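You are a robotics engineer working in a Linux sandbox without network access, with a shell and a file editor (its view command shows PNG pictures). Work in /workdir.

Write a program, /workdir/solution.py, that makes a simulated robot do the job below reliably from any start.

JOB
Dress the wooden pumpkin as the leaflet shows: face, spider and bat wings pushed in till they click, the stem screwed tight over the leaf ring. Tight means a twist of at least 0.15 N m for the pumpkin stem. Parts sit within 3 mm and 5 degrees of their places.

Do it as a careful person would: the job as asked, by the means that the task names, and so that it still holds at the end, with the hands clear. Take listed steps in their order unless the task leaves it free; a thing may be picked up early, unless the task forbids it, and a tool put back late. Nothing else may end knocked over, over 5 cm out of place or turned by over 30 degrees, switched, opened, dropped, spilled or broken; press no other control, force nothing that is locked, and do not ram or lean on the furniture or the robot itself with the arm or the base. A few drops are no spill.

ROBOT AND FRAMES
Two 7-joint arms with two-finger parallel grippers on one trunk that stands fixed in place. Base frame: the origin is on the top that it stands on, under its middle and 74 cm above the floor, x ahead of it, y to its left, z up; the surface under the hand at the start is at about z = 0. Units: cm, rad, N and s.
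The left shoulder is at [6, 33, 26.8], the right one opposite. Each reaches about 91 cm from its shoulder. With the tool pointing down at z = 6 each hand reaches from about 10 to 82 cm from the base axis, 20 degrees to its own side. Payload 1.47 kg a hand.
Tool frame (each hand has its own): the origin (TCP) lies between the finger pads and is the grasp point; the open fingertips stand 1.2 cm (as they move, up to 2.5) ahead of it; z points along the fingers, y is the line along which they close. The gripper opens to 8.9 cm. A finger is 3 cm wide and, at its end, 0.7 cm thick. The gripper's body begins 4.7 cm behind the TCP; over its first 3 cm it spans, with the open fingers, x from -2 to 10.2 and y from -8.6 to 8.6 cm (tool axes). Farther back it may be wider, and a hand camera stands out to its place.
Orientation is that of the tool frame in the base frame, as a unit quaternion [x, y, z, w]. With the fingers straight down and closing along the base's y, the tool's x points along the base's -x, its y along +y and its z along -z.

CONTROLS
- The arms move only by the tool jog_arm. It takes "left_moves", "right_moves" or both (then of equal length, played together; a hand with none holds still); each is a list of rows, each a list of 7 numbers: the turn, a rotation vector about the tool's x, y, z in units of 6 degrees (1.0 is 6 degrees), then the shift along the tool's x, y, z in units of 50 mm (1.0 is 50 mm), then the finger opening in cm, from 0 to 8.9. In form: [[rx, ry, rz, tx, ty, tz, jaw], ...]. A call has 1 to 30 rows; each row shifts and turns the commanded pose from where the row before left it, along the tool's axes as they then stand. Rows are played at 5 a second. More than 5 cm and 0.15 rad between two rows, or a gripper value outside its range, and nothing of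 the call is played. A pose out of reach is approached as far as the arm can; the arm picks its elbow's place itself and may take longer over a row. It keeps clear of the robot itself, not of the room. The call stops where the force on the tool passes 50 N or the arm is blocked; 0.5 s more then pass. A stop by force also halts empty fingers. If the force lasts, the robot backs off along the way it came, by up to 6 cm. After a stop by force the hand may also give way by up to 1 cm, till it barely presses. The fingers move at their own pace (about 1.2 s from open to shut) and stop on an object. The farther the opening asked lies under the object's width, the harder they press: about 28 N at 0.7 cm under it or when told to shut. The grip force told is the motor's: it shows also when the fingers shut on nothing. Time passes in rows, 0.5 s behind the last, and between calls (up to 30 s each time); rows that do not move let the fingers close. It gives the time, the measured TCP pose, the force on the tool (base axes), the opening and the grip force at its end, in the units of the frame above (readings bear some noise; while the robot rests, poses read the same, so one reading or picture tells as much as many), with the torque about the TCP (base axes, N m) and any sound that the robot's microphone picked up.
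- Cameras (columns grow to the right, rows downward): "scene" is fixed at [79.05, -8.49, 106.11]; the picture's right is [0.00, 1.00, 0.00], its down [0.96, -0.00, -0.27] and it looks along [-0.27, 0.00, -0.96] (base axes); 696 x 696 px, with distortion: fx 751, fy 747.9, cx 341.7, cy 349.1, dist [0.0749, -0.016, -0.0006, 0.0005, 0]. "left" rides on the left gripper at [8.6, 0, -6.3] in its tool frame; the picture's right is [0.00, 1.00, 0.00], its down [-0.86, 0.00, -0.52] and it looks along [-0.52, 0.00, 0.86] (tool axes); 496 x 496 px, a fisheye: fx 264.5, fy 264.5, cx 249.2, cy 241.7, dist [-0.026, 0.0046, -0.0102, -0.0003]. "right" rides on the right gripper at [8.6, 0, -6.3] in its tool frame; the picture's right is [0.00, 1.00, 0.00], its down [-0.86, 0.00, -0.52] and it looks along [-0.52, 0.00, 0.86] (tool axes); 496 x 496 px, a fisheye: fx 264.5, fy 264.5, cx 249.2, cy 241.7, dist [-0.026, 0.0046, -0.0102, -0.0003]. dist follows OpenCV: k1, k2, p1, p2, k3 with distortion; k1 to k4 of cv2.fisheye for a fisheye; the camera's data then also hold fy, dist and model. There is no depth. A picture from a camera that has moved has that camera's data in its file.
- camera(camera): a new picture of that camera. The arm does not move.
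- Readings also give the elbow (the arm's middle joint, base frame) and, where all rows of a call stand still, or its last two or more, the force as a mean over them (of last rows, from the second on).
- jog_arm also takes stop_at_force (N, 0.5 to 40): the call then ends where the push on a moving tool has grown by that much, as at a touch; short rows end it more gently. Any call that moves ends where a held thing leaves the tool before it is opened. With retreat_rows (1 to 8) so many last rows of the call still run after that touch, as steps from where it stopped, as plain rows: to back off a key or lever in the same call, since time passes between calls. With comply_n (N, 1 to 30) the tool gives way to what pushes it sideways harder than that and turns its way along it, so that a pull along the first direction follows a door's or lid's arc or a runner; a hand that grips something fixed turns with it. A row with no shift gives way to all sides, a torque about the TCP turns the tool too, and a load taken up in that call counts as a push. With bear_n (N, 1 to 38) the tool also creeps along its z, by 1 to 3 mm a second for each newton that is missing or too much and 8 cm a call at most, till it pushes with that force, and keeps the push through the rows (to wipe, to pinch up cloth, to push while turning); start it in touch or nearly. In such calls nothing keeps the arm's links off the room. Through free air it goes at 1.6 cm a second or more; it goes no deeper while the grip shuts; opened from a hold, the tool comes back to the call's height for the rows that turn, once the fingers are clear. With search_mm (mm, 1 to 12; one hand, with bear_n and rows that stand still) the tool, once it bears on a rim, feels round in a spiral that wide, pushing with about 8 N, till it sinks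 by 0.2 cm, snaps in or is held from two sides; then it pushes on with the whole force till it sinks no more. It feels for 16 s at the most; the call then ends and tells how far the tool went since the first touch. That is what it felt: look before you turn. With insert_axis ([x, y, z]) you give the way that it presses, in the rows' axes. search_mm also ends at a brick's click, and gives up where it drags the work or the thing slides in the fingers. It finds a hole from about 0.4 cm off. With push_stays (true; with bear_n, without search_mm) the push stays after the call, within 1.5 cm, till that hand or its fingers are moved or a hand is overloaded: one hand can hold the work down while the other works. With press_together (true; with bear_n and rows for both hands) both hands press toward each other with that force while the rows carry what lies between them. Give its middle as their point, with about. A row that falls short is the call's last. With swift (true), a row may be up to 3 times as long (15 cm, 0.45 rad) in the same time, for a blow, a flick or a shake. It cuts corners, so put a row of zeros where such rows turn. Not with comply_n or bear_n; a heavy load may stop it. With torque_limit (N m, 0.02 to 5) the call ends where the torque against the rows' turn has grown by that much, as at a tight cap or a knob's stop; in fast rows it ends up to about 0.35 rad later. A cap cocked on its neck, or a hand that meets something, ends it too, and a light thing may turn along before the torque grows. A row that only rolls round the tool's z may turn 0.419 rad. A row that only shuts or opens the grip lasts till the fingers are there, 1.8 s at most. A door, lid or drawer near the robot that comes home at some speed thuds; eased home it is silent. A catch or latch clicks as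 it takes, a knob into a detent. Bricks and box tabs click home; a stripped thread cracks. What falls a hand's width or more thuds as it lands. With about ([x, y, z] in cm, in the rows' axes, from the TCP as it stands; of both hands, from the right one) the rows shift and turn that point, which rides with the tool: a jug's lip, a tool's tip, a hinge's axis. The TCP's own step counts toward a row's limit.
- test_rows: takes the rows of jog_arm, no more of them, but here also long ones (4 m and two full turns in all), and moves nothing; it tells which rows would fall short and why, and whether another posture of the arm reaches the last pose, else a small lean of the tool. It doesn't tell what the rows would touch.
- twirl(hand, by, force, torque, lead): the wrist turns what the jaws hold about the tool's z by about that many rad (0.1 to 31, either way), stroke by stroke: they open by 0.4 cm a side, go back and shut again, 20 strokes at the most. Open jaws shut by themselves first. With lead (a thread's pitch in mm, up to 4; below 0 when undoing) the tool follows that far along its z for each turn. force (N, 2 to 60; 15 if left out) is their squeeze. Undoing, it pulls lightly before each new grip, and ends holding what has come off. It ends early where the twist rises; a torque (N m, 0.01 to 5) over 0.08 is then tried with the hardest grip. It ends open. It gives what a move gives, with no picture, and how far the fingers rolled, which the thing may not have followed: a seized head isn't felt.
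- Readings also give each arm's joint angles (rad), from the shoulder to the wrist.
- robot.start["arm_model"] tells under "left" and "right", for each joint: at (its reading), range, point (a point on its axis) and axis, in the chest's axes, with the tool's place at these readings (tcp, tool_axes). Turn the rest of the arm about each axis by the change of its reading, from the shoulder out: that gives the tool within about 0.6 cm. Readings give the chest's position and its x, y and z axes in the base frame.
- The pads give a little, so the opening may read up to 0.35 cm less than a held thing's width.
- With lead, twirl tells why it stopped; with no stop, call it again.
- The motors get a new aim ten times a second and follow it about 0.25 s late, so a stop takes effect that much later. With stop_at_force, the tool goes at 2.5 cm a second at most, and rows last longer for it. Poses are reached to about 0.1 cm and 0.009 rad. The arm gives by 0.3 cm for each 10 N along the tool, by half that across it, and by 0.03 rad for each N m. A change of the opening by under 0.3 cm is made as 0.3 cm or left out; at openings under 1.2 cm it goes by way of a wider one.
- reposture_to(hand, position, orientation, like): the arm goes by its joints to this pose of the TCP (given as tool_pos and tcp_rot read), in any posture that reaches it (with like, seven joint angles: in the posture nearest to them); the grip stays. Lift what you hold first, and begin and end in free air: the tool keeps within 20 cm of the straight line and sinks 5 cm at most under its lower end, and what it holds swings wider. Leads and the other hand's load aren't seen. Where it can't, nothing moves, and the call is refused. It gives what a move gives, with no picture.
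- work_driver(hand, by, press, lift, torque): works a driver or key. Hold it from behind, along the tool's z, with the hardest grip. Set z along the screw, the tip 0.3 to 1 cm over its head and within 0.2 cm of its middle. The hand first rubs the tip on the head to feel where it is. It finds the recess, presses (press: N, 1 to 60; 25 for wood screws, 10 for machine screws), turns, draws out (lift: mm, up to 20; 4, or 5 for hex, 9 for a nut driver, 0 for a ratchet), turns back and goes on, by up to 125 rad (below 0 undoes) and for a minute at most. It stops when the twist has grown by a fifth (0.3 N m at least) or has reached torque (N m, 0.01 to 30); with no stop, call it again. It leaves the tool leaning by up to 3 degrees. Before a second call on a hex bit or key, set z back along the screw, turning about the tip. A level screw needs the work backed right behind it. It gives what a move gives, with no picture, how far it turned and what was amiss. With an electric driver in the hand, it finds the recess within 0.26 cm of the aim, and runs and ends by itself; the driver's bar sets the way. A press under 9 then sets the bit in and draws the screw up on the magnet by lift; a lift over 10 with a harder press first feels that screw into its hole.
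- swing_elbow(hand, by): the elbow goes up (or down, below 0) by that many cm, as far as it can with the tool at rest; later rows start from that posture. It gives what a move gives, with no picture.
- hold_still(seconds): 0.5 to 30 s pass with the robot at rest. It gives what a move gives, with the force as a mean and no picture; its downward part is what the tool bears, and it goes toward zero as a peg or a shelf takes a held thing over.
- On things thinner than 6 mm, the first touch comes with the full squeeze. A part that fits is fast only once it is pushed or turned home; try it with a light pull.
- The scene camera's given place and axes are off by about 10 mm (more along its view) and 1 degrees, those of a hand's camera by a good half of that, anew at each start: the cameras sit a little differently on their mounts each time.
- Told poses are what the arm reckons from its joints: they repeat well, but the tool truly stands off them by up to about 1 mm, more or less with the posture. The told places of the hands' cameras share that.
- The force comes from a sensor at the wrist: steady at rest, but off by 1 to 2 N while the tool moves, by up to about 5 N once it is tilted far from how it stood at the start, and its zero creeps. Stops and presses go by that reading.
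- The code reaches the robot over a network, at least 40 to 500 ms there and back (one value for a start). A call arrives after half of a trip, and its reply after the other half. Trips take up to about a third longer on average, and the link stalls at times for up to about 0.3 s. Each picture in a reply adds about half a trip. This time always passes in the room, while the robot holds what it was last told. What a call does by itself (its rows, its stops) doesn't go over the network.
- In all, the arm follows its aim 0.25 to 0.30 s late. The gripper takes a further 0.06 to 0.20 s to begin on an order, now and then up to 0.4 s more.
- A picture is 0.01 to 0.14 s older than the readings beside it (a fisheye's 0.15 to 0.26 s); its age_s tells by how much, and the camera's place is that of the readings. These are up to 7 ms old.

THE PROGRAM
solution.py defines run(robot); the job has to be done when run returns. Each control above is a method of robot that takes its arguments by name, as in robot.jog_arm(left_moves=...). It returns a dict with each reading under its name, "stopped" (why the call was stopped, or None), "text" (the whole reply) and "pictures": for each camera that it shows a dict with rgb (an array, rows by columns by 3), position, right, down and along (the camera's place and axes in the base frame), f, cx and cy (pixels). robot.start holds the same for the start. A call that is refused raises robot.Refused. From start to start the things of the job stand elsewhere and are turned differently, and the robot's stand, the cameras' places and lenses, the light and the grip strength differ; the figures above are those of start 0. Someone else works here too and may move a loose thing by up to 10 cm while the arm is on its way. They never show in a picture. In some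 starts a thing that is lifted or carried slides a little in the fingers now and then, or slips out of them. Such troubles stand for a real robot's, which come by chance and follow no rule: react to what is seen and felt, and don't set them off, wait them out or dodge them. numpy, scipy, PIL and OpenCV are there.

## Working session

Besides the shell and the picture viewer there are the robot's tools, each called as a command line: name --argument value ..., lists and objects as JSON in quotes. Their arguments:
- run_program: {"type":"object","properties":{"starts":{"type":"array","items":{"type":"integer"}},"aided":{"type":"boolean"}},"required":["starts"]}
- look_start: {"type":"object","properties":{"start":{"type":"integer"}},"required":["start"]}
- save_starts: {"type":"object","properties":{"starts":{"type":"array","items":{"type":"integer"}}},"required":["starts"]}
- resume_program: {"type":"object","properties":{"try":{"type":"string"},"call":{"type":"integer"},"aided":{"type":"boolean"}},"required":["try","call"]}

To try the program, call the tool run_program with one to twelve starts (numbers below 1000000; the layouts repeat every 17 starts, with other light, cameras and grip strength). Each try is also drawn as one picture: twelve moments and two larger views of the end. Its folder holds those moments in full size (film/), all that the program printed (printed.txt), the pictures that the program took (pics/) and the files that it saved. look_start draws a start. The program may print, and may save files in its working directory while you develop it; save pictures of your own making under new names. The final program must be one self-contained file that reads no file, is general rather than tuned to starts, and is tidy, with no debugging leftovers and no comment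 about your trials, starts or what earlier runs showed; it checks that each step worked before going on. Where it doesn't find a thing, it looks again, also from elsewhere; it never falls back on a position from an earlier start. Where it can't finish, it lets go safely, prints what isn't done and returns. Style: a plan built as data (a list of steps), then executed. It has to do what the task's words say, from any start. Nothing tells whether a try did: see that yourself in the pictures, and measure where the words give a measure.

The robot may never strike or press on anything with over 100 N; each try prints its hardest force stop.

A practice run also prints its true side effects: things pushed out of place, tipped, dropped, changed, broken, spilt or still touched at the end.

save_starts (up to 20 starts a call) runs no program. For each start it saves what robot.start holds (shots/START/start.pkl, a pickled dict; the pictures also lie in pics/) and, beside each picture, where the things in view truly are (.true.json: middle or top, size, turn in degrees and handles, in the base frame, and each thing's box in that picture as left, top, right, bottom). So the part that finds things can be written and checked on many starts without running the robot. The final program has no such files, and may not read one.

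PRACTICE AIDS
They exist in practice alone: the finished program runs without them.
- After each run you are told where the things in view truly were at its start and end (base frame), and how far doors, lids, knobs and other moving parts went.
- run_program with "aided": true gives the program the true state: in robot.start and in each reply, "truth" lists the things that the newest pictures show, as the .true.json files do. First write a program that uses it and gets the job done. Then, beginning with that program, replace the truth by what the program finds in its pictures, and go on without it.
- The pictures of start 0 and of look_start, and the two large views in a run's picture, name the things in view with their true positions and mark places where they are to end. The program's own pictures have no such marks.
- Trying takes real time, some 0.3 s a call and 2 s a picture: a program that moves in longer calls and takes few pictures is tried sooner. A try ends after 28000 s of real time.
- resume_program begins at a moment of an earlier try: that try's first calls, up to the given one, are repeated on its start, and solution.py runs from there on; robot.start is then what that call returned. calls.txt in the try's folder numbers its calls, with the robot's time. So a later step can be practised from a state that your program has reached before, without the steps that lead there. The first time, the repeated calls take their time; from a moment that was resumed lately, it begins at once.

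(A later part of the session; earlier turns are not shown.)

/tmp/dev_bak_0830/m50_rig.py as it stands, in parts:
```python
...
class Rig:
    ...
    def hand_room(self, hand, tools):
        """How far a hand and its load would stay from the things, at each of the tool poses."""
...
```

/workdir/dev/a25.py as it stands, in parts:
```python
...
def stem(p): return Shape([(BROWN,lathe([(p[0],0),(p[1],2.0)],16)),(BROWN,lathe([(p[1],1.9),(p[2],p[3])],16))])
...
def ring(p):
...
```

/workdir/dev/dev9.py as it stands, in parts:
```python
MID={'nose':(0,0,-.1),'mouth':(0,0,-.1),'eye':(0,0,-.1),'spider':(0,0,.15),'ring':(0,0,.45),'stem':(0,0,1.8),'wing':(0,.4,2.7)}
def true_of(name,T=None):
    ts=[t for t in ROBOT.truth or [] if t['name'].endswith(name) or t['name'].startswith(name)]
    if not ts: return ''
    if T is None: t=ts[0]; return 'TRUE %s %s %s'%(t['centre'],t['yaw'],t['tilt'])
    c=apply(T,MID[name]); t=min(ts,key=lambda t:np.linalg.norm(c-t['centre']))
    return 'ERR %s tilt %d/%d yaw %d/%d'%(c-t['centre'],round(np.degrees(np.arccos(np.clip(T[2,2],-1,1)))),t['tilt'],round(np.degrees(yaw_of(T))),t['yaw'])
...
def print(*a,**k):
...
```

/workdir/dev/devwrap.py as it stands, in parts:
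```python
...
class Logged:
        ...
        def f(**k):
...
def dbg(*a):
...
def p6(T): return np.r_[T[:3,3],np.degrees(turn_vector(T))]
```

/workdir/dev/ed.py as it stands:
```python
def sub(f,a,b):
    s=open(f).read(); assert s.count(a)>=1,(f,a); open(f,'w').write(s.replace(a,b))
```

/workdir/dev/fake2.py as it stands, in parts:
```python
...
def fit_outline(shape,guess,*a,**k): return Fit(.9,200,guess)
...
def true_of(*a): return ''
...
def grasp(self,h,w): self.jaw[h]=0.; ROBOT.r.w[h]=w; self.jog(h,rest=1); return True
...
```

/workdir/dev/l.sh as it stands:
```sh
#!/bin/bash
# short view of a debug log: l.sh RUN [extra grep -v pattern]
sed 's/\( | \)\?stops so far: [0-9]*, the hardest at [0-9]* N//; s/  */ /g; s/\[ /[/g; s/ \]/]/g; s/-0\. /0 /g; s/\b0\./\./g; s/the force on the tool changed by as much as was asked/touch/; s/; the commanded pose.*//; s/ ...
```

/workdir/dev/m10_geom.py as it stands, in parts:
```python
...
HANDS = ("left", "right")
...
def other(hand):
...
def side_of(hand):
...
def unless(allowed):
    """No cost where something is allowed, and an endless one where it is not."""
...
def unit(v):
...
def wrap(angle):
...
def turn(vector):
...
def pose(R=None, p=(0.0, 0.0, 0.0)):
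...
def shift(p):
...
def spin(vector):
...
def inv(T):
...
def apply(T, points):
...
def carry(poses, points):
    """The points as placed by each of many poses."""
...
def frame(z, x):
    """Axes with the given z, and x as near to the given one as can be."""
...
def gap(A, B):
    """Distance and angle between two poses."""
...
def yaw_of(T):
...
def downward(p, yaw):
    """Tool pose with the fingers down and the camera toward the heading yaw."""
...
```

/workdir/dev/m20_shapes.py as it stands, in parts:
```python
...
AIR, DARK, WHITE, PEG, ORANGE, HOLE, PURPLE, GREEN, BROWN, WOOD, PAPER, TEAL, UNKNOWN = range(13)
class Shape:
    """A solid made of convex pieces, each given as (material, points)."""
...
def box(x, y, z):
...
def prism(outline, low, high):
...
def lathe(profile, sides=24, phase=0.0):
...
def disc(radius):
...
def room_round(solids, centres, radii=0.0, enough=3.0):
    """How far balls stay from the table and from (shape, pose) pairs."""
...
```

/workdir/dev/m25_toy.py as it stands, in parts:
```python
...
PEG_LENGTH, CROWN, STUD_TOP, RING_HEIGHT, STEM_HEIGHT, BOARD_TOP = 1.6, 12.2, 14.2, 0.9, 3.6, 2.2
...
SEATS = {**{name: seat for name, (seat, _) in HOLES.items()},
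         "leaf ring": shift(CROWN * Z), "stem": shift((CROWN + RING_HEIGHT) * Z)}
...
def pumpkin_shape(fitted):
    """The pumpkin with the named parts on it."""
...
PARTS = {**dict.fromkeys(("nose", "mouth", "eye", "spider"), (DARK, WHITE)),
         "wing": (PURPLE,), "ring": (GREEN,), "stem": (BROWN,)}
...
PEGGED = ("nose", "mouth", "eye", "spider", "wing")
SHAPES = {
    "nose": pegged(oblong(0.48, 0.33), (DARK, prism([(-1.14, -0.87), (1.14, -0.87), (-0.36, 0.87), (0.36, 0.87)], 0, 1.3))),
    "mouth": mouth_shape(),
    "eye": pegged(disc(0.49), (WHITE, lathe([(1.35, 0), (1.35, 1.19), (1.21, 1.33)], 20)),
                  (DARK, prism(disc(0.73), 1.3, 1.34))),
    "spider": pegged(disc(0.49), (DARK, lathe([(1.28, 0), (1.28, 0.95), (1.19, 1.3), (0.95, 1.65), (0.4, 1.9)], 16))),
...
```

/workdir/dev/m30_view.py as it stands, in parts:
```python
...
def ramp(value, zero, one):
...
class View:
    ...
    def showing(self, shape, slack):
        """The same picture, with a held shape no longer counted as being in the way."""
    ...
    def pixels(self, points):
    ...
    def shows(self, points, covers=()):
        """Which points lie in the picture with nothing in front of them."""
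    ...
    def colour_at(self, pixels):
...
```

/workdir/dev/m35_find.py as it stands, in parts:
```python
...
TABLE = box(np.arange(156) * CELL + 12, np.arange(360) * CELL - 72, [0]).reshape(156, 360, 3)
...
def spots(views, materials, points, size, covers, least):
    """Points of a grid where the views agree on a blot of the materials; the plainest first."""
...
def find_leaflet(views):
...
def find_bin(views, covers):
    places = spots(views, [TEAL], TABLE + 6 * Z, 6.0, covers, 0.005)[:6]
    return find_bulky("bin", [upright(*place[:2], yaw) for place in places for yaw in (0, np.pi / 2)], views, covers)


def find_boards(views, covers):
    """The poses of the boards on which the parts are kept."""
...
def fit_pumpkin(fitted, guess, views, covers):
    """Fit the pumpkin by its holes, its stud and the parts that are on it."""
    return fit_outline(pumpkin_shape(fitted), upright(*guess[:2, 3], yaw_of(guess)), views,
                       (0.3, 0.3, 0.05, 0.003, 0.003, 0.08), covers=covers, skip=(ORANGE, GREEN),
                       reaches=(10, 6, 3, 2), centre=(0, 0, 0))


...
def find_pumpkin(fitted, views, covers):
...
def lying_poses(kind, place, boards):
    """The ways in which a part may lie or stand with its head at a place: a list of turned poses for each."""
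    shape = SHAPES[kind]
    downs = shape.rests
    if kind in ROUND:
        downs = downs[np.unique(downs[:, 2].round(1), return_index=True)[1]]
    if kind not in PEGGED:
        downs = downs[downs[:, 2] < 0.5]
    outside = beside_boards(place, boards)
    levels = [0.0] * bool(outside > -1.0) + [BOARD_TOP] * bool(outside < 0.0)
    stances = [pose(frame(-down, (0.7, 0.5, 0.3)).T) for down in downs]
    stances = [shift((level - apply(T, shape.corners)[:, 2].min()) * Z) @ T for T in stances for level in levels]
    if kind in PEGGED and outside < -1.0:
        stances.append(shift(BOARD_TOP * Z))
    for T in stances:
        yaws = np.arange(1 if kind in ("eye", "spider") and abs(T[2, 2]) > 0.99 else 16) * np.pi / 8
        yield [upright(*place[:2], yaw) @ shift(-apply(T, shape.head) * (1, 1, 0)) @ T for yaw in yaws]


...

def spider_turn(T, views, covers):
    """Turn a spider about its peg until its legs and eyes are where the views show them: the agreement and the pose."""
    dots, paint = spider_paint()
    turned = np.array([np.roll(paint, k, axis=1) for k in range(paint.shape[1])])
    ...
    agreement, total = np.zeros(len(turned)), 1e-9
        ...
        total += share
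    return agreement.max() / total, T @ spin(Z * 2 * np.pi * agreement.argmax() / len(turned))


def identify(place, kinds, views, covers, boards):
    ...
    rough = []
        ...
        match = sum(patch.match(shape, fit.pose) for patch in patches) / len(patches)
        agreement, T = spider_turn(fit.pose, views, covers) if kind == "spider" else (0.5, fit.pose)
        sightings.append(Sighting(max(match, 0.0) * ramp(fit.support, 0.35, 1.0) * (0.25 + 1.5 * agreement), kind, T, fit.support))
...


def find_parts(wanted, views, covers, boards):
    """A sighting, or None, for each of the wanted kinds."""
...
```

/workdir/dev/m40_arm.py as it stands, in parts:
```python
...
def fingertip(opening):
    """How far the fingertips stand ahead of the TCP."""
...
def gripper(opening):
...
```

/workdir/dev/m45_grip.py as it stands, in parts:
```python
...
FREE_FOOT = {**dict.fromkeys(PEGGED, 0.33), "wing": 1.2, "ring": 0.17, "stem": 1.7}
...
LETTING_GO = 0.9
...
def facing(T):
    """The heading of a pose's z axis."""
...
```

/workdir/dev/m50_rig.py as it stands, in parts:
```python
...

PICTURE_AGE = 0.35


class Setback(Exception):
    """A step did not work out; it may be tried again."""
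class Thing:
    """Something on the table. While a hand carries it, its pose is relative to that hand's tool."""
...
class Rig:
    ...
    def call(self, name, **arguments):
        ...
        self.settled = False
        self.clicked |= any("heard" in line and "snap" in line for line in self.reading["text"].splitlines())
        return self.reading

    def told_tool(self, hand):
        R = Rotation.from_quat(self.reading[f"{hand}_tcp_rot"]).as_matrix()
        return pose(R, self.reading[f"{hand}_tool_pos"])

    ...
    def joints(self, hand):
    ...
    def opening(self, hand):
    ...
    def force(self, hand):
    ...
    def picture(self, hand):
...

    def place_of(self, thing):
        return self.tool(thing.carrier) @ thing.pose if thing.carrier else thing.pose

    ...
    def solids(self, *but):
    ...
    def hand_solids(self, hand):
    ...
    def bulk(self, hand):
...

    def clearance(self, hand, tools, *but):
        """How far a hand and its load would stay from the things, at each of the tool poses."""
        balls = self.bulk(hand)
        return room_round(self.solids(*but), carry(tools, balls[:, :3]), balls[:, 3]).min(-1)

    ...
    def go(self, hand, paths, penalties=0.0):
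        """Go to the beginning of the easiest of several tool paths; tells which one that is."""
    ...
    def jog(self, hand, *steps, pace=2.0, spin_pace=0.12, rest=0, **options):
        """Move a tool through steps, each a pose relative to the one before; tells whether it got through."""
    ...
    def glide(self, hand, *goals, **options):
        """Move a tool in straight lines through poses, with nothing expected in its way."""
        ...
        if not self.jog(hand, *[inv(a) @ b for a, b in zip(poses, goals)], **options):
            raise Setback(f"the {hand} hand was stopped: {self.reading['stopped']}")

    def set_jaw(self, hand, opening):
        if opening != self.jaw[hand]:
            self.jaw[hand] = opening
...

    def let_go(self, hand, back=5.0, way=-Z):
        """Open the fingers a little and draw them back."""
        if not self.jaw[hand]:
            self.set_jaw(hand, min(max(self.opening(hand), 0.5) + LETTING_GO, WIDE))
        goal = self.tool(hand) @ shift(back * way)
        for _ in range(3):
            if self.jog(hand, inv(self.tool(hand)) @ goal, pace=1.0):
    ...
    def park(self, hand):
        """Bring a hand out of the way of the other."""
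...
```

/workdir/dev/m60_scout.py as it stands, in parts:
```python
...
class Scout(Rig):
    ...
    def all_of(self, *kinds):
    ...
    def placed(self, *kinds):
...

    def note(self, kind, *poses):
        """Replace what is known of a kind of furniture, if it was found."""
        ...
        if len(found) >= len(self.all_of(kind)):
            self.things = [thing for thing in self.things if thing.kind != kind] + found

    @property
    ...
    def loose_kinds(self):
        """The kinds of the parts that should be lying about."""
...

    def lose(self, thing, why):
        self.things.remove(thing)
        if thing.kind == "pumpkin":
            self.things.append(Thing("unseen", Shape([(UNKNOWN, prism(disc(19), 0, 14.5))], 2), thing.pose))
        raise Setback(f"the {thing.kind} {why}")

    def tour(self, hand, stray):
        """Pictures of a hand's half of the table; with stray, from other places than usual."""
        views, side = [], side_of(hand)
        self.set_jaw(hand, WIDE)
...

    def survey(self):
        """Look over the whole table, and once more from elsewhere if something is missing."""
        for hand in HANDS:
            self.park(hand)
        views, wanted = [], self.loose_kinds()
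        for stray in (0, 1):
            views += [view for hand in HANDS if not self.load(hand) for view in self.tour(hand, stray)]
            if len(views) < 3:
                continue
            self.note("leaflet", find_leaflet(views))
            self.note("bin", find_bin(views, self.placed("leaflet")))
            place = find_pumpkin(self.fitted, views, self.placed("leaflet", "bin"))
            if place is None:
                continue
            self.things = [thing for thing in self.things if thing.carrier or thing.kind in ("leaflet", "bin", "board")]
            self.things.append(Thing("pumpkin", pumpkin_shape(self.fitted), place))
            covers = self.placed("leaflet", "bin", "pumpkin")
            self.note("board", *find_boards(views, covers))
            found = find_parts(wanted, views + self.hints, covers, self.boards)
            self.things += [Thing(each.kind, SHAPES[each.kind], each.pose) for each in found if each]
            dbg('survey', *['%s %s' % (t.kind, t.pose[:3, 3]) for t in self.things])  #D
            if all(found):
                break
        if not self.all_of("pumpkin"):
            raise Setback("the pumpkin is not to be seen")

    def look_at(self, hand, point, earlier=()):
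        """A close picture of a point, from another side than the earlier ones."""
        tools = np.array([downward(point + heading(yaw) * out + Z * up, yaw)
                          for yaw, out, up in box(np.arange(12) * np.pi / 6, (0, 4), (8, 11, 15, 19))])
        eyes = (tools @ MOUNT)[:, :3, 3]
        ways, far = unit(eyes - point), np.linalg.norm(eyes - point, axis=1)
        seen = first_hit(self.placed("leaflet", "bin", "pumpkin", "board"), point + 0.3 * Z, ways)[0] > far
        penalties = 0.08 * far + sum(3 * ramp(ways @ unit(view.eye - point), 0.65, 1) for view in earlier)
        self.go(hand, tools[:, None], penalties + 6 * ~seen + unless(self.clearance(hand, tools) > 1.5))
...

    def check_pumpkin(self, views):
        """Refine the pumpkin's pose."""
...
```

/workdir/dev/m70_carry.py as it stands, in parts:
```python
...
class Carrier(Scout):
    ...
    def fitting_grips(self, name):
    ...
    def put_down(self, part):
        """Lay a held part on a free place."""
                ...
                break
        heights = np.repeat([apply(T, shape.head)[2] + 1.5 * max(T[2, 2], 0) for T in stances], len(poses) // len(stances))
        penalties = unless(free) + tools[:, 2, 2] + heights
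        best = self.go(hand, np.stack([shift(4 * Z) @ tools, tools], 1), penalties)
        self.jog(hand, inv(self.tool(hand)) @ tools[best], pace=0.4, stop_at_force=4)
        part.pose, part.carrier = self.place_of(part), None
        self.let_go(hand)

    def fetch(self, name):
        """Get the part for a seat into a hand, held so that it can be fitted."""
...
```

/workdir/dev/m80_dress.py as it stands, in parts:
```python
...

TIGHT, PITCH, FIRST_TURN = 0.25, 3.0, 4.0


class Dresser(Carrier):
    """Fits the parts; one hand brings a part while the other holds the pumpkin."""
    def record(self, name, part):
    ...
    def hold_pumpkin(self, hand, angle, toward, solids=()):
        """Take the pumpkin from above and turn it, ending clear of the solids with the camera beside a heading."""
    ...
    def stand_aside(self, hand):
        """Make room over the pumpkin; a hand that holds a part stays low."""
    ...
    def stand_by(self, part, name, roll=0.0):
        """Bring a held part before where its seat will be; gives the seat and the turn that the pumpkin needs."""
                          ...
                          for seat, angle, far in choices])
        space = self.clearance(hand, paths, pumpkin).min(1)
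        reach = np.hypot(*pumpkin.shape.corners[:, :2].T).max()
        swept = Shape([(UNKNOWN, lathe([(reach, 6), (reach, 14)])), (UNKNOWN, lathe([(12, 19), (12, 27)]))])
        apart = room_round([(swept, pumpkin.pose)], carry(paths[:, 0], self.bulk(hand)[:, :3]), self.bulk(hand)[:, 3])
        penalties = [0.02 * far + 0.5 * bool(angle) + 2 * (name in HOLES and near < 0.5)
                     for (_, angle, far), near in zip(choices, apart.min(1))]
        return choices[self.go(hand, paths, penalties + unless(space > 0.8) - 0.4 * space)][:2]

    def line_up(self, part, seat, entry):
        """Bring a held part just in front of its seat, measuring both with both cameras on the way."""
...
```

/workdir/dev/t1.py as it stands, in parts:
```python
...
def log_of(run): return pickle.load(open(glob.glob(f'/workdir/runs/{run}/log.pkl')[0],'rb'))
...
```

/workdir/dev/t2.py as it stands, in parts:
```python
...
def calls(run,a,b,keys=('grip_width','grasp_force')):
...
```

View /tmp/o.png

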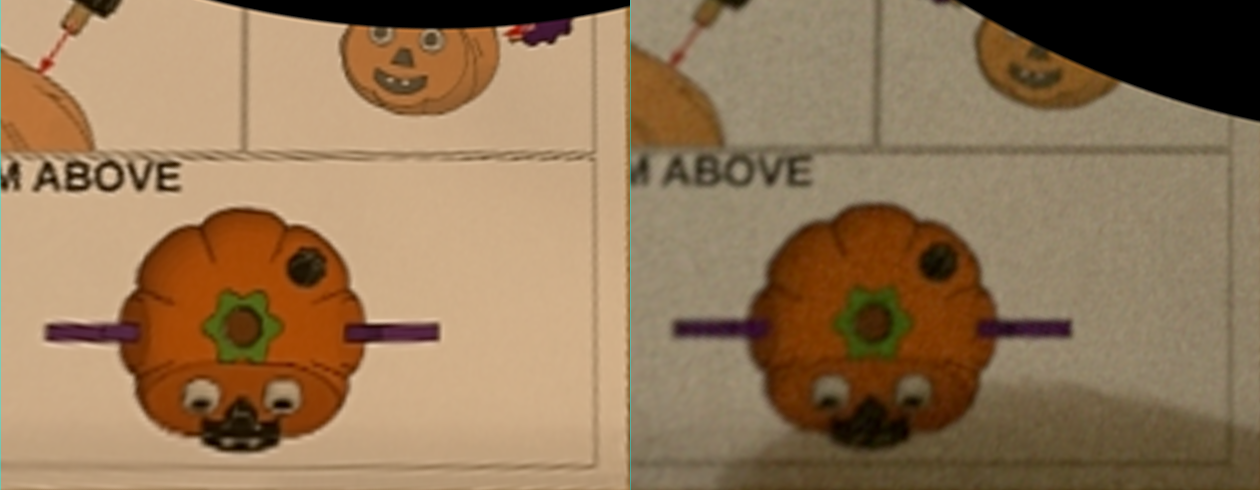

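```bash
cd /workdir/dev && mkdir -p bak1 && cp m*.py bak1/ && python - <<'E'
from ed import sub
# ---- rig
sub('m50_rig.py','''for line in self.reading["text"].splitlines())
        return self.reading
''','''for line in self.reading["text"].splitlines())
        for hand in HANDS:
            if self.load(hand) and self.opening(hand) < EMPTY:
                self.lose(self.load(hand), "has slipped out")
        return self.reading
''')
sub('m50_rig.py','PICTURE_AGE = 0.35\n','PICTURE_AGE = 0.35\nEMPTY = 0.3\n')
sub('m50_rig.py','''    def place_of(self, thing):''','''    def lose(self, thing, why):
        """Forget where a thing is, so that it will be sought anew."""
        self.things.remove(thing)
        if thing.kind == "pumpkin":
            reach = np.hypot(*thing.shape.corners[:, :2].T).max() + 10
            self.things.append(Thing("unseen", Shape([(UNKNOWN, prism(disc(reach), 0, 14.5))], 2), thing.pose))
        raise Setback(f"the {thing.kind} {why}")

    def place_of(self, thing):''')
sub('m60_scout.py','''    def lose(self, thing, why):
        self.things.remove(thing)
        if thing.kind == "pumpkin":
            self.things.append(Thing("unseen", Shape([(UNKNOWN, prism(disc(19), 0, 14.5))], 2), thing.pose))
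        raise Setback(f"the {thing.kind} {why}")

''','')
sub('m50_rig.py','''{self.reading['stopped']}")
''','''{self.reading['stopped']}")
        if np.any(np.array(gap(self.tool(hand), goals[-1])) > (0.5, 0.05)):
            raise Setback(f"the {hand} hand fell short")
''')
sub('m50_rig.py','''    def let_go(self, hand, back=5.0, way=-Z):
        """Open the fingers a little and draw them back."""
        if not self.jaw[hand]:''','''    def let_go(self, hand, back=5.0, way=-Z):
        """Open the fingers a little and draw them back."""
        load = self.load(hand)
        if load:
            load.pose, load.carrier = self.place_of(load), None
        if not self.jaw[hand]:''')
sub('m70_carry.py','''        part.pose, part.carrier = self.place_of(part), None
''','')
sub('m70_carry.py','''        heights = np.repeat([apply(T, shape.head)[2] + 1.5 * max(T[2, 2], 0) for T in stances], len(poses) // len(stances))
        penalties = unless(free) + tools[:, 2, 2] + heights
''','''        standing = 1.5 * np.maximum(poses[:, 2, 2], 0) if part.kind in PEGGED else -3 * poses[:, 2, 2]
        heights = np.repeat([apply(T, shape.head)[2] for T in stances], len(poses) // len(stances))
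        penalties = unless(free) + tools[:, 2, 2] + heights + standing
''')
# ---- finding
sub('m35_find.py','(0.3, 0.3, 0.05, 0.003, 0.003, 0.08)','(0.25, 0.25, 0.1, 0.003, 0.003, 0.08)')
sub('m35_find.py','''    places = spots(views, [TEAL], TABLE + 6 * Z, 6.0, covers, 0.005)[:6]
''','''    places = spots(views, [TEAL], TABLE + 6 * Z, 6.0, covers, 0.005)
    places = places[places[:, 0] < 62][:6]
''')
sub('m35_find.py','''def spider_turn(T, views, covers):''','''def spider_turn(T, views, covers, most=np.pi):''')
sub('m35_find.py','''    return agreement.max() / total, T @ spin(Z * 2 * np.pi * agreement.argmax() / len(turned))
''','''    angles = wrap(2 * np.pi * np.arange(len(turned)) / len(turned))
    best = (agreement - unless(np.abs(angles) <= most)).argmax()
    return agreement[best] / total, T @ spin(Z * angles[best])


def stem_ends(T, views, covers):
    """How well the views show a hole in the stem's foot and none in its top: the agreement and the pose."""
    agreement, total = 0.0, 0.3
    for view, (height, way) in itertools.product(views, ((0, -1), (STEM_HEIGHT, 1))):
        dots = apply(T, lathe([(0.25, height), (0.9, height)], 8))
        weight = ramp(way * unit(view.eye - dots[0]) @ T[:3, 2], 0.15, 0.4) * view.shows(dots, covers).all()
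        middle, rim = np.median(view.colour_at(view.pixels(dots))[:, 0].reshape(2, 8), axis=1) + 0.02
        agreement -= way * weight * (ramp(middle / rim, 0.85, 0.6) - 0.5)
        total += weight
    return 0.5 + agreement / total, T


MARKINGS = {"spider": spider_turn, "stem": stem_ends}
''')
sub('m35_find.py','''spider_turn(fit.pose, views, covers) if kind == "spider" else (0.5, fit.pose)''','''MARKINGS[kind](fit.pose, views, covers) if kind in MARKINGS else (0.5, fit.pose)''')
sub('m35_find.py','''    if kind not in PEGGED:
        downs =''','''    if kind == "ring":
        downs =''')
# ---- scout
s=open('m60_scout.py').read()
a=s.index('    def survey(self):'); b=s.index('    def look_at(')
s=s[:a]+'''    def survey(self):
        """Look over the table, and once more from elsewhere if something is missing.

        While a hand holds a part, the other one only seeks the pumpkin.
        """
        for hand in HANDS:
            self.park(hand)
        views, wanted = [], self.loose_kinds()
        hands = [hand for hand in HANDS if not self.load(hand)]
        for stray in (0, 1):
            views += [view for hand in hands for view in self.tour(hand, stray)]
            if len(views) < 3:
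                continue
            if len(hands) == 2:
                self.note("leaflet", find_leaflet(views))
                self.note("bin", find_bin(views, self.placed("leaflet")))
            place = find_pumpkin(self.fitted, views, self.placed("leaflet", "bin"))
            if place is None:
                continue
            self.replace(("pumpkin", "unseen"), [Thing("pumpkin", pumpkin_shape(self.fitted), place)])
            if len(hands) == 1:
                break
            covers = self.placed("leaflet", "bin", "pumpkin")
            self.note("board", *find_boards(views, covers))
            found = find_parts(wanted, views + self.hints, covers, self.boards) if wanted else []
            self.replace(PARTS, [Thing(each.kind, SHAPES[each.kind], each.pose) for each in found if each])
            dbg('survey', *['%s %s' % (t.kind, t.pose[:2, 3].round()) for t in self.things])  #D
            if all(found):
                break
        self.hints = []
        if not self.all_of("pumpkin"):
            raise Setback("the pumpkin is not to be seen")

'''+s[b:]
s=s.replace('''    def note(self, kind, *poses):''','''    def replace(self, kinds, things):
        self.things = [thing for thing in self.things if thing.kind not in kinds] + things

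    def note(self, kind, *poses):''')
s=s.replace('''            self.things = [thing for thing in self.things if thing.kind != kind] + found
''','''            self.replace([kind], found)
''')
a=s.index('    def check_pumpkin(')
s=s[:a]+'''    def check_pumpkin(self, views, least=0.3):
        """Refine the pumpkin's pose."""
        pumpkin = self.pumpkin
        covers, fits = self.solids(pumpkin), []
        for swings in ((0, -0.15, 0.15), (-0.45, -0.3, 0.3, 0.45)):
            fits += [fit_pumpkin(self.fitted, pumpkin.pose @ spin(swing * Z), views, covers) for swing in swings]
            fit = max(fits, key=lambda each: each.support ** 2 * each.length)
            if fit.support > 0.55:
                break
        dbg('pumpkin', fit.support, fit.length, len(fits), p6(inv(pumpkin.pose) @ fit.pose)[[0, 1, 5]], true_of('wooden', fit.pose))  #D
        if fit.support < least:
            self.lose(pumpkin, "is not where it was")
        pumpkin.pose = fit.pose

    def check_load(self, part, views):
        """Refine how a part sits in its hand, from a picture of that hand and maybe one of the other."""
        tool = self.tool(part.carrier)
        views = [view.showing(part.shape, slack) for view, slack in zip(views, (0.02, 0.15))]
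        pivot = tool @ shift(apply(part.pose, part.shape.head))
        for slides in ([(0, 0, 0)], box((0, -0.5, 0.5), (0, -0.5, 0.5), (0, -0.35, 0.35))):
            guesses = [pivot @ pose(turn(Y * tilt), (x, 0, z)) @ inv(pivot) @ tool @ part.pose for x, z, tilt in slides]
            fits = [fit_outline(part.shape, guess, views, (0.15, 0.04, 0.15, 0.01, 0.06, 0.01), tool[:3, :3],
                                self.solids(), centre=part.shape.head) for guess in guesses]
            usual = np.median([each.length for each in fits]) + 1
            fit = max(fits, key=lambda each: each.support * min(each.length / usual, 1) + 0.12 * (each is fits[0]))
            if fit.support > 0.5:
                break
        dbg('load', part.kind, fit.support, fit.length, len(slides), p6(inv(pivot) @ fit.pose @ inv(tool @ part.pose) @ pivot)[[0, 2, 4]], true_of(part.kind, fit.pose))  #D
        if fit.support > 0.3:
            agreement, turned = spider_turn(fit.pose, views, self.solids(), 0.25) if part.kind == "spider" else (0, None)
            part.pose = inv(tool) @ (turned if agreement > 0.35 else fit.pose)
        return fit.support > 0.3
'''
open('m60_scout.py','w').write(s)
E
grep -h "\] slide\|\] searched" ../runs/02[01]_*/dbg.txt | sed 's/  */ /g; s/\[ /[/g' | awk '{ if ($2=="slide") printf "\n%s ", $3; else printf "-> %s %s %s", $3,$4,$5 }' | paste -sd'|' | fold -w 200
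```

```text
|1.25 -> [-0.12 0.06 0.39|0.16 |1.35 -> [-0.02 -0.08 0.09|0.23 |1.30 -> [0.03 -0.15 0.07|0.19 |0.16 |0.12 |1.51 -> [0.03 0.17 0.16|1.35 -> [-0.08 -0.04 0.11|0.05 |0.19 |1.27 -> [0.07 -0.16 -0.12|1.47 
-> [0. -0.03 0.04|0.27 |0.05 -> [-0.04 0.17 1.06|1.42 -> [-0.01 0. 0.03|1.43 -> [0.06 -0.28 0.01|1.27 -> [-0.01 0.19 0.02|0.04 |0.09 |1.36 -> [0.1 0.04 0.1|0.02 |0.04 -> [-0.13 -0.06 0.95|1.35 -> [-0.
03 -0.07 -0.04|1.36 -> [0.06 0.06 0.09|0.32 |1.35 -> [0.22 0.07 0.72|0.23 |0.22 |1.57 -> [0.09 -0.09 0.27
```

```bash
cd /workdir/dev && python - <<'E'
from ed import sub
s=open('m80_dress.py').read()
a=s.index('    def line_up(')
s=s[:a]+'''    def both_views(self, hand):
        return [self.picture(hand), self.picture(other(hand)).showing(None, 0.15)]

    def line_up(self, part, seat, entry):
        """Bring a held part just in front of its seat, measuring both with both cameras on the way."""
        hand, views = part.carrier, []
        for out in (entry + 3.0, entry + 1.0, entry + 0.35):
            views += self.both_views(hand)
            before = part.pose
            if not self.check_load(part, views[-2:]):
                raise Setback(f"the {part.kind} does not sit in the fingers as it should")
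            if gap(before, part.pose)[0] > 0.5 or before[:3, 2] @ part.pose[:3, 2] < 0.98:
                raise Setback(f"the {part.kind} has slid in the fingers")
            self.check_pumpkin(views, 0.15)
            self.glide(hand, self.pumpkin.pose @ seat @ shift(out * Z) @ inv(part.pose), pace=1.0)

    def short_of(self, part, seat):
        """How far a held part still is from its seat."""
        return (inv(self.pumpkin.pose @ seat) @ self.place_of(part))[2, 3]

    def make_sure_in(self, part, seat):
        """Draw a held part out again unless it is nearly home."""
        if self.short_of(part, seat) > NEARLY_HOME and not self.clicked:
            self.jog(part.carrier, shift(6 * part.pose[:3, 2]), pace=0.5)
            raise Setback(f"the {part.kind} does not go in")

    def slide_on(self, part, seat):
        """Slide a lined-up part in until it meets resistance, feeling for the hole if it meets the rim."""
        hand, way, self.clicked = part.carrier, -part.pose[:3, 2], False
        self.jog(hand, shift((self.short_of(part, seat) + 0.1) * way), pace=0.15, stop_at_force=6)
        dbg('slide', self.short_of(part, seat), self.force(hand))  #D
        if self.short_of(part, seat) > NEARLY_HOME and not self.clicked:
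            self.jog(hand, rest=10, bear_n=8, search_mm=4, insert_axis=way.tolist())
            dbg('searched', p6(inv(self.pumpkin.pose @ seat) @ self.place_of(part)), self.force(hand))  #D
        self.make_sure_in(part, seat)

    def felt(self, hand, zero):
        """How the force on a tool has changed, in its own axes."""
        return (self.force(hand) - zero) @ self.tool(hand)[:3, :3]

    def ease(self, hand, zero):
        """Give way until the tool hardly presses."""
        for _ in range(6):
            if np.linalg.norm(self.felt(hand, zero)) > 2.5:
                self.jog(hand, shift(0.03 * self.felt(hand, zero)), rest=2)
        dbg('eased', self.felt(hand, zero))  #D

    def press(self, hand, way, zero, most, steps):
        """Push in small steps, giving way sideways, until something clicks or the force is reached; then ease off."""
        for _ in range(steps):
            felt = self.felt(hand, zero)
            push = -felt @ way
            dbg('press', push, felt)  #D
            if self.clicked or push > most:
                break
            self.jog(hand, shift(0.15 * way + 0.03 * (felt + push * way)), rest=2)
        self.ease(hand, zero)

    def tug(self, hand, way, zero):
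        """Tells whether what a hand grips holds against a light pull."""
        for _ in range(8):
            self.jog(hand, shift(-0.12 * way), rest=2)
            dbg('pull', self.felt(hand, zero))  #D
            if self.felt(hand, zero) @ way > 3.0:
                self.ease(hand, zero)
                return True
        return False

    def push_in(self, name):
        """Push a pegged part into its hole until it clicks."""
        part = self.fetch(name)
        hand, holder = part.carrier, other(part.carrier)
        self.park(holder)
        seat, angle = self.stand_by(part, name)
        goal = self.pumpkin.pose @ spin(angle * Z) @ seat
        self.hold_pumpkin(holder, angle, facing(goal), [(gripper(self.opening(hand) + LETTING_GO), goal @ inv(part.pose))])
        self.jog(holder, rest=30, bear_n=35, comply_n=2, push_stays=True)
        self.line_up(part, seat, PEG_LENGTH)
        way, zero = -part.pose[:3, 2], self.force(hand)
        self.slide_on(part, seat)
        self.press(hand, way, zero, 16, 10)
        back = part.shape.corners[:, 2].max() - FREE_FOOT[part.kind] + 1.5
        if not self.clicked:
            self.check_load(part, self.both_views(hand))
            self.make_sure_in(part, seat)
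            self.press_home(part, seat, back, zero)
        self.let_go(hand, back + 2.0, -way)
        self.record(name, part)
        dbg('in', name, self.clicked, (self.picture(hand), true_of(part.kind, self.pumpkin.pose @ seat))[1])  #D
        self.let_go(holder, 6.0)

    def press_home(self, part, seat, back, zero):
        """Let go of a stiff part and press on its head with the shut fingers; with no click, try it with a pull."""
        hand, grip, place = part.carrier, part.pose, self.pumpkin.pose @ seat
        held, width = self.tool(hand), self.opening(hand)
        self.let_go(hand, back, grip[:3, 2])
        clear, top = self.tool(hand), apply(place, (part.shape.corners[:, 2].max() + 0.6 + fingertip(0)) * Z)
        self.set_jaw(hand, 0.0)
        self.glide(hand, pose(frame(-place[:3, 2], held[:3, 0]), top), pace=0.5, rest=2)
        if not self.jog(hand, shift(1.6 * Z), pace=0.15, stop_at_force=5):
            self.press(hand, Z, zero, 40, 24)
        if self.clicked:
            return
        self.glide(hand, clear, pace=0.5)
        self.set_jaw(hand, width + LETTING_GO)
        self.jog(hand, inv(clear) @ held, pace=0.5, stop_at_force=6)
        if not self.grasp(hand, width):
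            self.lose(part, "has fallen out of its hole")
        part.carrier, part.pose = hand, grip
        if not self.tug(hand, -grip[:3, 2], zero):
            raise Setback(f"the {part.kind} has not clicked")

    def steady(self, hand):
        """Keep the pumpkin from turning by holding a part that is on it, with room left to turn the stem."""
        toward = side_of(hand) * np.pi / 2
        angles = {name: wrap(toward - facing(self.pumpkin.pose @ SEATS[name]))
                  for name in ("mouth", "left wing", "right wing") if name in self.fitted}
        name = min(angles, key=lambda each: abs(angles[each]))
        self.stand_aside(other(hand))
        if abs(angles[name]) > 0.45:
            self.hold_pumpkin(hand, angles[name], toward)
            self.let_go(hand, 6.0)
        options, views = self.fitting_grips(name), []
        tools = self.pumpkin.pose @ SEATS[name] @ options.tool
        paths = np.stack([tools @ shift(-7 * Z), tools], 1)
        room = hand_room([(TWIRLING_HAND, self.pumpkin.pose), *self.solids(self.pumpkin)], tools, options.opening)
        self.set_jaw(hand, options.opening[room > 0.8].max(initial=1.0))
        grip = options[self.go(hand, paths, 3 * options.cost - 2 * room + unless(room > 0.8))]
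        dbg('steady', name, grip.tool[:3, 2], grip.tool[:3, 0], grip.cost, grip.width, room.max())  #D
        self.set_jaw(hand, grip.opening)
        for back, care in ((2.2, {}), (0.0, {"stop_at_force": 6})):
            views.append(self.picture(hand))
            self.check_pumpkin(views)
            self.glide(hand, self.pumpkin.pose @ SEATS[name] @ grip.tool @ shift(-back * Z), pace=1.0, **care)
        if not self.grasp(hand, grip.width):
            raise Setback(f"the {hand} hand missed the {name}")

    def bring_over_stud(self, name, roll=0.0):
        """Fetch the ring or the stem and line it up over the stud; gives the part and its seat."""
        part = self.fetch(name)
        self.steady(other(part.carrier))
        seat = self.stand_by(part, name, roll)[0]
        self.line_up(part, seat, STUD_TOP - seat[2, 3])
        return part, seat

    def lay_on(self, name):
        """Lay the leaf ring over the stud."""
        part, seat = self.bring_over_stud(name)
        self.slide_on(part, seat)
        self.record(name, part)
        for hand in (part.carrier, other(part.carrier)):
            self.let_go(hand)

    def start_thread(self, name):
        """Set the stem on the stud and turn it until its thread holds against a light pull."""
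        part, seat = self.bring_over_stud(name, FIRST_TURN)
        hand, way, zero = part.carrier, -part.pose[:3, 2], self.force(part.carrier)
        self.jog(hand, shift(1.2 * way), pace=0.15, stop_at_force=4)
        dbg('touch', self.short_of(part, seat), self.force(hand) - zero)  #D
        self.jog(hand, rest=10, bear_n=6, search_mm=3, insert_axis=way.tolist())
        dbg('searched', p6(inv(self.pumpkin.pose @ seat) @ self.place_of(part)), self.force(hand) - zero)  #D
        self.jog(hand, *[spin(FIRST_TURN / 3 * way)] * 3, spin_pace=0.14, bear_n=5, about=part.pose[:3, 3].tolist())
        dbg('turned', self.short_of(part, seat), self.force(hand) - zero)  #D
        self.ease(hand, zero)
        if not self.tug(hand, way, zero):
            raise Setback("the stem's thread has not caught")
        self.record(name, part)
        self.let_go(hand, 3.0)

    def stem_stands_high(self, views):
        """Whether the stem is seen to stand well above the leaf ring."""
        place = self.pumpkin.pose @ SEATS["stem"]
        below = pumpkin_shape(tuple(name for name in self.fitted if name != "stem"))
        fit = max((fit_outline(SHAPES["stem"], shift(up * Z) @ place, views, (0.1, 0.1, 0.3, 0.01, 0.01, 0.01),
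                               covers=[(below, self.pumpkin.pose)]) for up in (0, 0.7)), key=first)
        dbg('stem seen', fit.support, fit.length, fit.pose[:3, 3] - place[:3, 3], true_of('stem'), true_of('ring'), true_of('wooden'))  #D
        return fit.support > 0.5 and fit.pose[2, 3] - place[2, 3] > 0.5

    def tighten(self, name):
        """Screw the stem down until it takes more than the twist that counts as tight."""
        if not self.all_of("pumpkin"):
            self.survey()
        hand = max(HANDS, key=self.jaw.get)
        if self.jaw[other(hand)]:
            self.steady(other(hand))
        height = SEATS[name][2, 3] + 2.0 + fingertip(2.5)
        paths = [[downward((*self.pumpkin.pose[:2, 3], height + up), yaw + roll)
                  for up, roll in ((4, 0), (0, 0), (0, 1), (0, 0), (0, -1))] for yaw in np.arange(8) * np.pi / 4]
        self.set_jaw(hand, 4.0)
        best = self.go(hand, paths)
        self.check_pumpkin(self.both_views(hand), 0.15)
        self.glide(hand, pose(paths[best][0][:3, :3], (*self.pumpkin.pose[:2, 3], height)), stop_at_force=8)
        for _ in range(5):
            if "torque asked" in self.twirl(hand, 2 * np.pi, TIGHT):
                break
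        else:
            raise Setback("the stem does not get tight")
        self.let_go(hand, 4.0)
        if self.stem_stands_high(self.both_views(other(hand))):
            self.glide(hand, self.tool(hand) @ shift(4.0 * Z), stop_at_force=8)
            self.twirl(hand, -2.0, 2 * TIGHT)
            raise Setback("the stem is stuck above the leaf ring")
        self.let_go(other(hand))

    def twirl(self, hand, angle, torque):
        """Turn the stem on its thread; tells why that ended early, if it did."""
        self.call("twirl", hand=hand, by=angle, force=15, torque=torque, lead=float(np.copysign(PITCH, angle)))
        self.jaw[hand] = self.opening(hand)
        return self.reading["stopped"] or ""

    def recover(self):
        """After a setback: let go of all but a part that is still held, and draw back."""
        with contextlib.suppress(Setback):
            self.call("hold_still", seconds=1.5)
        for hand in sorted(HANDS, key=lambda each: not self.load(each)):
            with contextlib.suppress(Setback):
                back = 5.0 * (self.room(hand, self.joints(hand), self.bulk(hand))[0] < 2.0)
                if self.load(hand) and (self.jaw[other(hand)] or gap(*map(self.tool, HANDS))[0] > 8):
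                    self.jog(hand, shift(-back * Z), pace=1.0)
                elif not self.load(hand):
                    self.let_go(hand, back)
        for hand in HANDS:
            with contextlib.suppress(Setback):
                if not self.load(hand):
                    self.park(hand)

    def empty_hands(self):
        for hand in HANDS:
            if self.load(hand):
                self.put_down(self.load(hand))

    def attempt(self, action, *arguments, tries=9):
        """Do something, beginning anew after each setback, now and then from scratch; tells whether it worked."""
        for done in range(tries):
            try:
                if done and done % 3 == 0:
                    self.empty_hands()
                    self.survey()
                action(self, *arguments)
                return True
            except (Setback, self.robot.Refused) as setback:
                print(f"Setback: {setback}.")
                dbg('SETBACK', setback, *[f.name for f in traceback.extract_tb(setback.__traceback__)])  #D
                self.recover()
        return False
'''
s=s.replace('''TIGHT, PITCH, FIRST_TURN = 0.25, 3.0, 4.0
''','''TIGHT, PITCH, FIRST_TURN = 0.25, 3.0, 4.0
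NEARLY_HOME = 0.55
TWIRLING_HAND = Shape([(UNKNOWN, lathe(profile)) for profile in ([(3.0, 14.5), (7.5, 20.0), (7.5, 23)], [(11.8, 22.5), (11.8, 36)])])
''')
s=s.replace('''        space = self.clearance(hand, paths, pumpkin).min(1)
''','''        space = self.clearance(hand, paths, self.solids(pumpkin) + self.hand_solids(other(hand))).min(1)
''')
s=s.replace('''        apart = room_round([(swept, pumpkin.pose)], carry(paths[:, 0], self.bulk(hand)[:, :3]), self.bulk(hand)[:, 3])
''','''        apart = self.clearance(hand, paths[:, 0], [(swept, pumpkin.pose)])
''').replace('zip(choices, apart.min(1))','zip(choices, apart)')
open('m80_dress.py','w').write(s)
sub('m50_rig.py','''    def clearance(self, hand, tools, *but):
        """How far a hand and its load would stay from the things, at each of the tool poses."""
        balls = self.bulk(hand)
        return room_round(self.solids(*but), carry''','''    def clearance(self, hand, tools, solids=None):
        """How far a hand and its load would stay from the things, or from other solids, at each of the tool poses."""
        balls = self.bulk(hand)
        return room_round(solids or self.solids(), carry''')
sub('m90_run.py','''    for hand in HANDS:
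        if dresser.load(hand):
            dresser.attempt(Dresser.put_down, dresser.load(hand), tries=1)
''','''    dresser.attempt(Dresser.empty_hands, tries=3)
    for hand in HANDS:
''')
sub('dev9.py','''    c=apply(T,MID[name])''','''    if name=='wooden': return 'ERR %s yaw %.1f/%d'%(apply(T,(0,.1,7.1))-ts[0]['centre'],np.degrees(yaw_of(T)),ts[0]['yaw'])
    c=apply(T,MID[name])''')
E
grep -n "clearance(" m*.py | cut -c1-170; cat fake2.py; W=200 ./l.sh 021_start19 | sed -n '/^\[49[0-9]/,/^\[504\] S/p'
```

```text
m50_rig.py:111:    def clearance(self, hand, tools, solids=None):
m60_scout.py:107:        self.go(hand, tools[:, None], penalties + 6 * ~seen + unless(self.clearance(hand, tools) > 1.5))
m70_carry.py:71:        free = self.clearance(taker, takes).min(1) > 2.0
m70_carry.py:78:        costs[rows] += unless(self.clearance(giver, gives[rows]).min(1) > 2.0)
m80_dress.py:60:        self.go(hand, tools[:, None], unless(self.clearance(hand, tools) > 1.5) + 0.05 * tools[:, 2, 3])
m80_dress.py:72:        space = self.clearance(hand, paths, self.solids(pumpkin) + self.hand_solids(other(hand))).min(1)
m80_dress.py:75:        apart = self.clearance(hand, paths[:, 0], [(swept, pumpkin.pose)])
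"""planning dry run with perfect vision: python fake2.py START..."""
import os; os.environ["OMP_NUM_THREADS"]=os.environ["OPENBLAS_NUM_THREADS"]="1"
import sys,glob
for f in sorted(glob.glob('/workdir/dev/m[0-9]*.py'))+['/workdir/dev/devwrap.py','/workdir/dev/dev9.py']: exec(compile(open(f).read(),f,'exec'))
src=open('/workdir/dev/fake.py').read(); import json; exec(src[src.index('class Fake'):src.index("if __name__")])
LAY=pickle.load(open('/workdir/dev/layouts.pkl','rb'))
def fit_outline(shape,guess,*a,**k): return Fit(.9,200,guess)
def spider_turn(T,*a): return .5,T
def true_of(*a): return ''
def survey(self):
    for h in HANDS: self.park(h)
    if self.all_of('unseen'): self.things=[Thing(k,pumpkin_shape(()) if k=='pumpkin' else SHAPES[k],T) for k,T in LAY[N]]
Scout.survey=survey
_loc=Scout.locate
def locate(self,part):
    global identify
    identify=lambda *a:[Sighting(1,part.kind,part.pose,.9)]
    return _loc(self,part)
Scout.locate=locate
_jog=Fake.jog_arm
def jog_arm(s,**k):
    w=dict(s.w); r=_jog(s,**k)
    for h in HANDS:
        if h+'_moves' in k and k[h+'_moves'][-1][6]==0: s.w[h]=w[h]
    r=s.rd(); r['text']='heard: snap' if k.get('stop_at_force')==6 and len(k.get('left_moves',k.get('right_moves')))>8 else ''
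    if 'about' in k: s.pull=2
    if getattr(s,'pull',0):
        s.pull-=1
        for h in HANDS: r[h+'_contact_force']=-5*Z
    return r
Fake.jog_arm=jog_arm
Fake.twirl=lambda s,**k: dict(s.rd(),stopped='torque asked')
def grasp(self,h,w): self.jaw[h]=0.; ROBOT.r.w[h]=w; self.jog(h,rest=1); return True
Carrier.grasp=grasp
if __name__=='__main__':
  for N in map(int,sys.argv[1:]):
    os.makedirs(f'/tmp/fk/{N}',exist_ok=True); os.chdir(f'/tmp/fk/{N}'); open('dbg.txt','w'); NSTEP=0
    _attempt.__kwdefaults__['tries']=3; _print('---',N); run(Fake(N%17))
    t=open('dbg.txt').read(); _print('unreachable',t.count('unreachable'),'picks',t.count('] pick'),'meet',t.count('] meeting'),flush=True)
[490] load wing .71 532.37 1 [.04 .01 . -.26 -3.09 -.46] ERR [.05 .1 -.03] tilt 3/0 yaw 91/90
[496] pumpkin .73 1111.59 1 [.01 .12 . .42 .11 .13] [57.23 7.66 -.01 .21 .02 48.75] TRUE [57.2, 7.6, 7.1] 49.0 0
[498] grasp right 2.50 2.64
[504] load wing .85 654.14 1 [-.09 0 .03 .26 .3 .61] ERR [.09 .08 -.05] tilt 65/68 yaw 180/180
[504] pumpkin .10 1189.04 7 [-.04 -.09 .06 -.06 .02 -31.22] [57.32 7.61 .05 .15 -.03 58.5] TRUE [57.2, 7.7, 7.1] 41.0 0
[504] SETBACK the pumpkin is not where it was attempt push_in line_up check_pumpkin lose
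```

```bash
cd /workdir/dev && cat >> t2.py <<'E'
def stem_trace(run,a=0):
    n=int(open(f'/workdir/runs/{run}/dbg.txt').readline().split(']')[0][1:]); last=None; out=[]
    for name,k,r,t in log_of(run):
        if name not in('start','refused'): n+=1
        tr={t['name']:t for t in r.get('truth') or []}
        if n>=a and name=='camera' and 'wooden pumpkin' in tr and 'pumpkin stem' in tr:
            p,s=tr['wooden pumpkin'],tr['pumpkin stem']; cur=((s['yaw']-p['yaw'])%360,p['yaw'],s['centre'][2])
            if cur!=last and 14<cur[2]<16 and np.hypot(*np.subtract(p['centre'],s['centre'])[:2])<.5: out.append('%d: rel %d (p %d, z %.1f)'%(n,*cur))
            last=cur
    print(run,' | '.join(out))
E
python - <<'E'
from t2 import *
stem_trace('021_start19'); stem_trace('021_start20')
calls('021_start19',497,503,('tool_pos','contact_force','moment','grip_width'))
calls('021_start19',451,457,('contact_force','moment','grip_width'))
E
```

```text
021_start19 413: rel 127 (p 172, z 14.9) | 457: rel 129 (p 48, z 14.9) | 472: rel 128 (p 49, z 14.9) | 503: rel 171 (p 41, z 14.9) | 515: rel 172 (p 41, z 14.9) | 535: rel 179 (p 83, z 14.9) | 563: rel 182 (p 83, z 14.9) | 586: rel 188 (p -85, z 14.9) | 615: rel 192 (p -85, z 15.0) | 627: rel 123 (p -85, z 14.9)
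021_start20 414: rel 248 (p 9, z 14.9) | 540: rel 248 (p -91, z 14.9) | 561: rel 248 (p -93, z 14.9) | 581: rel 248 (p -92, z 14.9) | 584: rel 249 (p -92, z 14.9) | 611: rel 252 (p -91, z 14.9) | 618: rel 253 (p -93, z 14.9) | 644: rel 269 (p 73, z 14.9) | 668: rel 268 (p 72, z 14.9) | 680: rel 247 (p 72, z 14.9)
497 jog_arm ['r'] t942 [[57.71, 27.23, 13.92], [57.3, 7.68, 16.08]] [[-0.1, -0.4, -0.2], [0.1, 0.7, -0.2]] [[0.06, -0.08, -0.04], [-0.1, 0.01, 0.01]] [1.19, 4.44] 
498 jog_arm ['r'] t943 [[57.71, 27.23, 13.92], [57.28, 7.64, 16.08]] [[0.2, -0.1, -0.3], [-1.2, -0.9, 0.4]] [[0.03, -0.06, -0.07], [-0.15, 0.04, 0.02]] [1.19, 2.64] 
499 jog_arm ['r'] t945 [[57.71, 27.23, 13.91], [57.29, 7.69, 16.96]] [[-0.1, -0.3, -0.2], [-0.6, 0.7, -10.0]] [[0.05, -0.08, -0.04], [-0.13, -0.07, -0.02]] [1.19, 2.64] 
500 jog_arm ['r'] t947 [[57.71, 27.24, 13.91], [57.32, 7.68, 17.0]] [[0.0, -0.3, -0.2], [-0.5, 1.0, -9.4]] [[0.06, -0.07, -0.05], [-0.14, -0.08, 0.02]] [1.19, 2.64] 
501 jog_arm ['r'] t948 [[57.71, 27.23, 13.93], [57.37, 7.7, 16.73]] [[-0.2, -0.4, -0.2], [-2.4, -1.9, 3.3]] [[0.06, -0.09, -0.02], [-0.23, 0.09, 0.0]] [1.19, 2.64] 
502 jog_arm ['r'] t955 [[57.7, 27.23, 13.95], [57.31, 7.62, 15.67]] [[-0.3, -0.3, 0.0], [-0.4, 0.8, 25.7]] [[0.08, -0.09, -0.02], [-0.35, 0.13, -0.03]] [1.19, 2.64] 
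451 jog_arm ['r'] t860 [[-0.4, -0.3, 0.0], [0.0, 0.5, -0.3]] [[0.06, -0.07, 0.0], [-0.06, -0.01, 0.0]] [2.55, 4.52] 
452 jog_arm ['r'] t862 [[-0.2, -0.5, 0.0], [-1.3, -1.2, 0.7]] [[0.09, -0.05, -0.01], [-0.15, 0.02, 0.0]] [2.55, 2.73] 
453 jog_arm ['r'] t863 [[-0.3, -0.5, -0.3], [-0.2, 0.5, -9.4]] [[0.07, -0.08, 0.0], [-0.08, -0.06, 0.0]] [2.55, 2.52] 
454 jog_arm ['r'] t867 [[-0.2, -0.3, -0.3], [-0.1, 0.7, -9.4]] [[0.03, -0.06, -0.02], [-0.11, -0.01, 0.0]] [2.55, 2.49] 
455 jog_arm ['r'] t868 [[-0.4, -0.2, -0.1], [-2.5, -1.3, 1.5]] [[0.05, -0.08, 0.0], [-0.23, 0.21, 0.01]] [2.55, 2.49] 
456 jog_arm ['r'] t875 [[-0.4, -0.3, -0.1], [-1.6, -0.5, -2.8]] [[0.06, -0.08, 0.0], [-0.2, 0.09, 0.0]] [2.55, 2.64] stopped in row 30 (right hand): the arm was blocked (hand on
```

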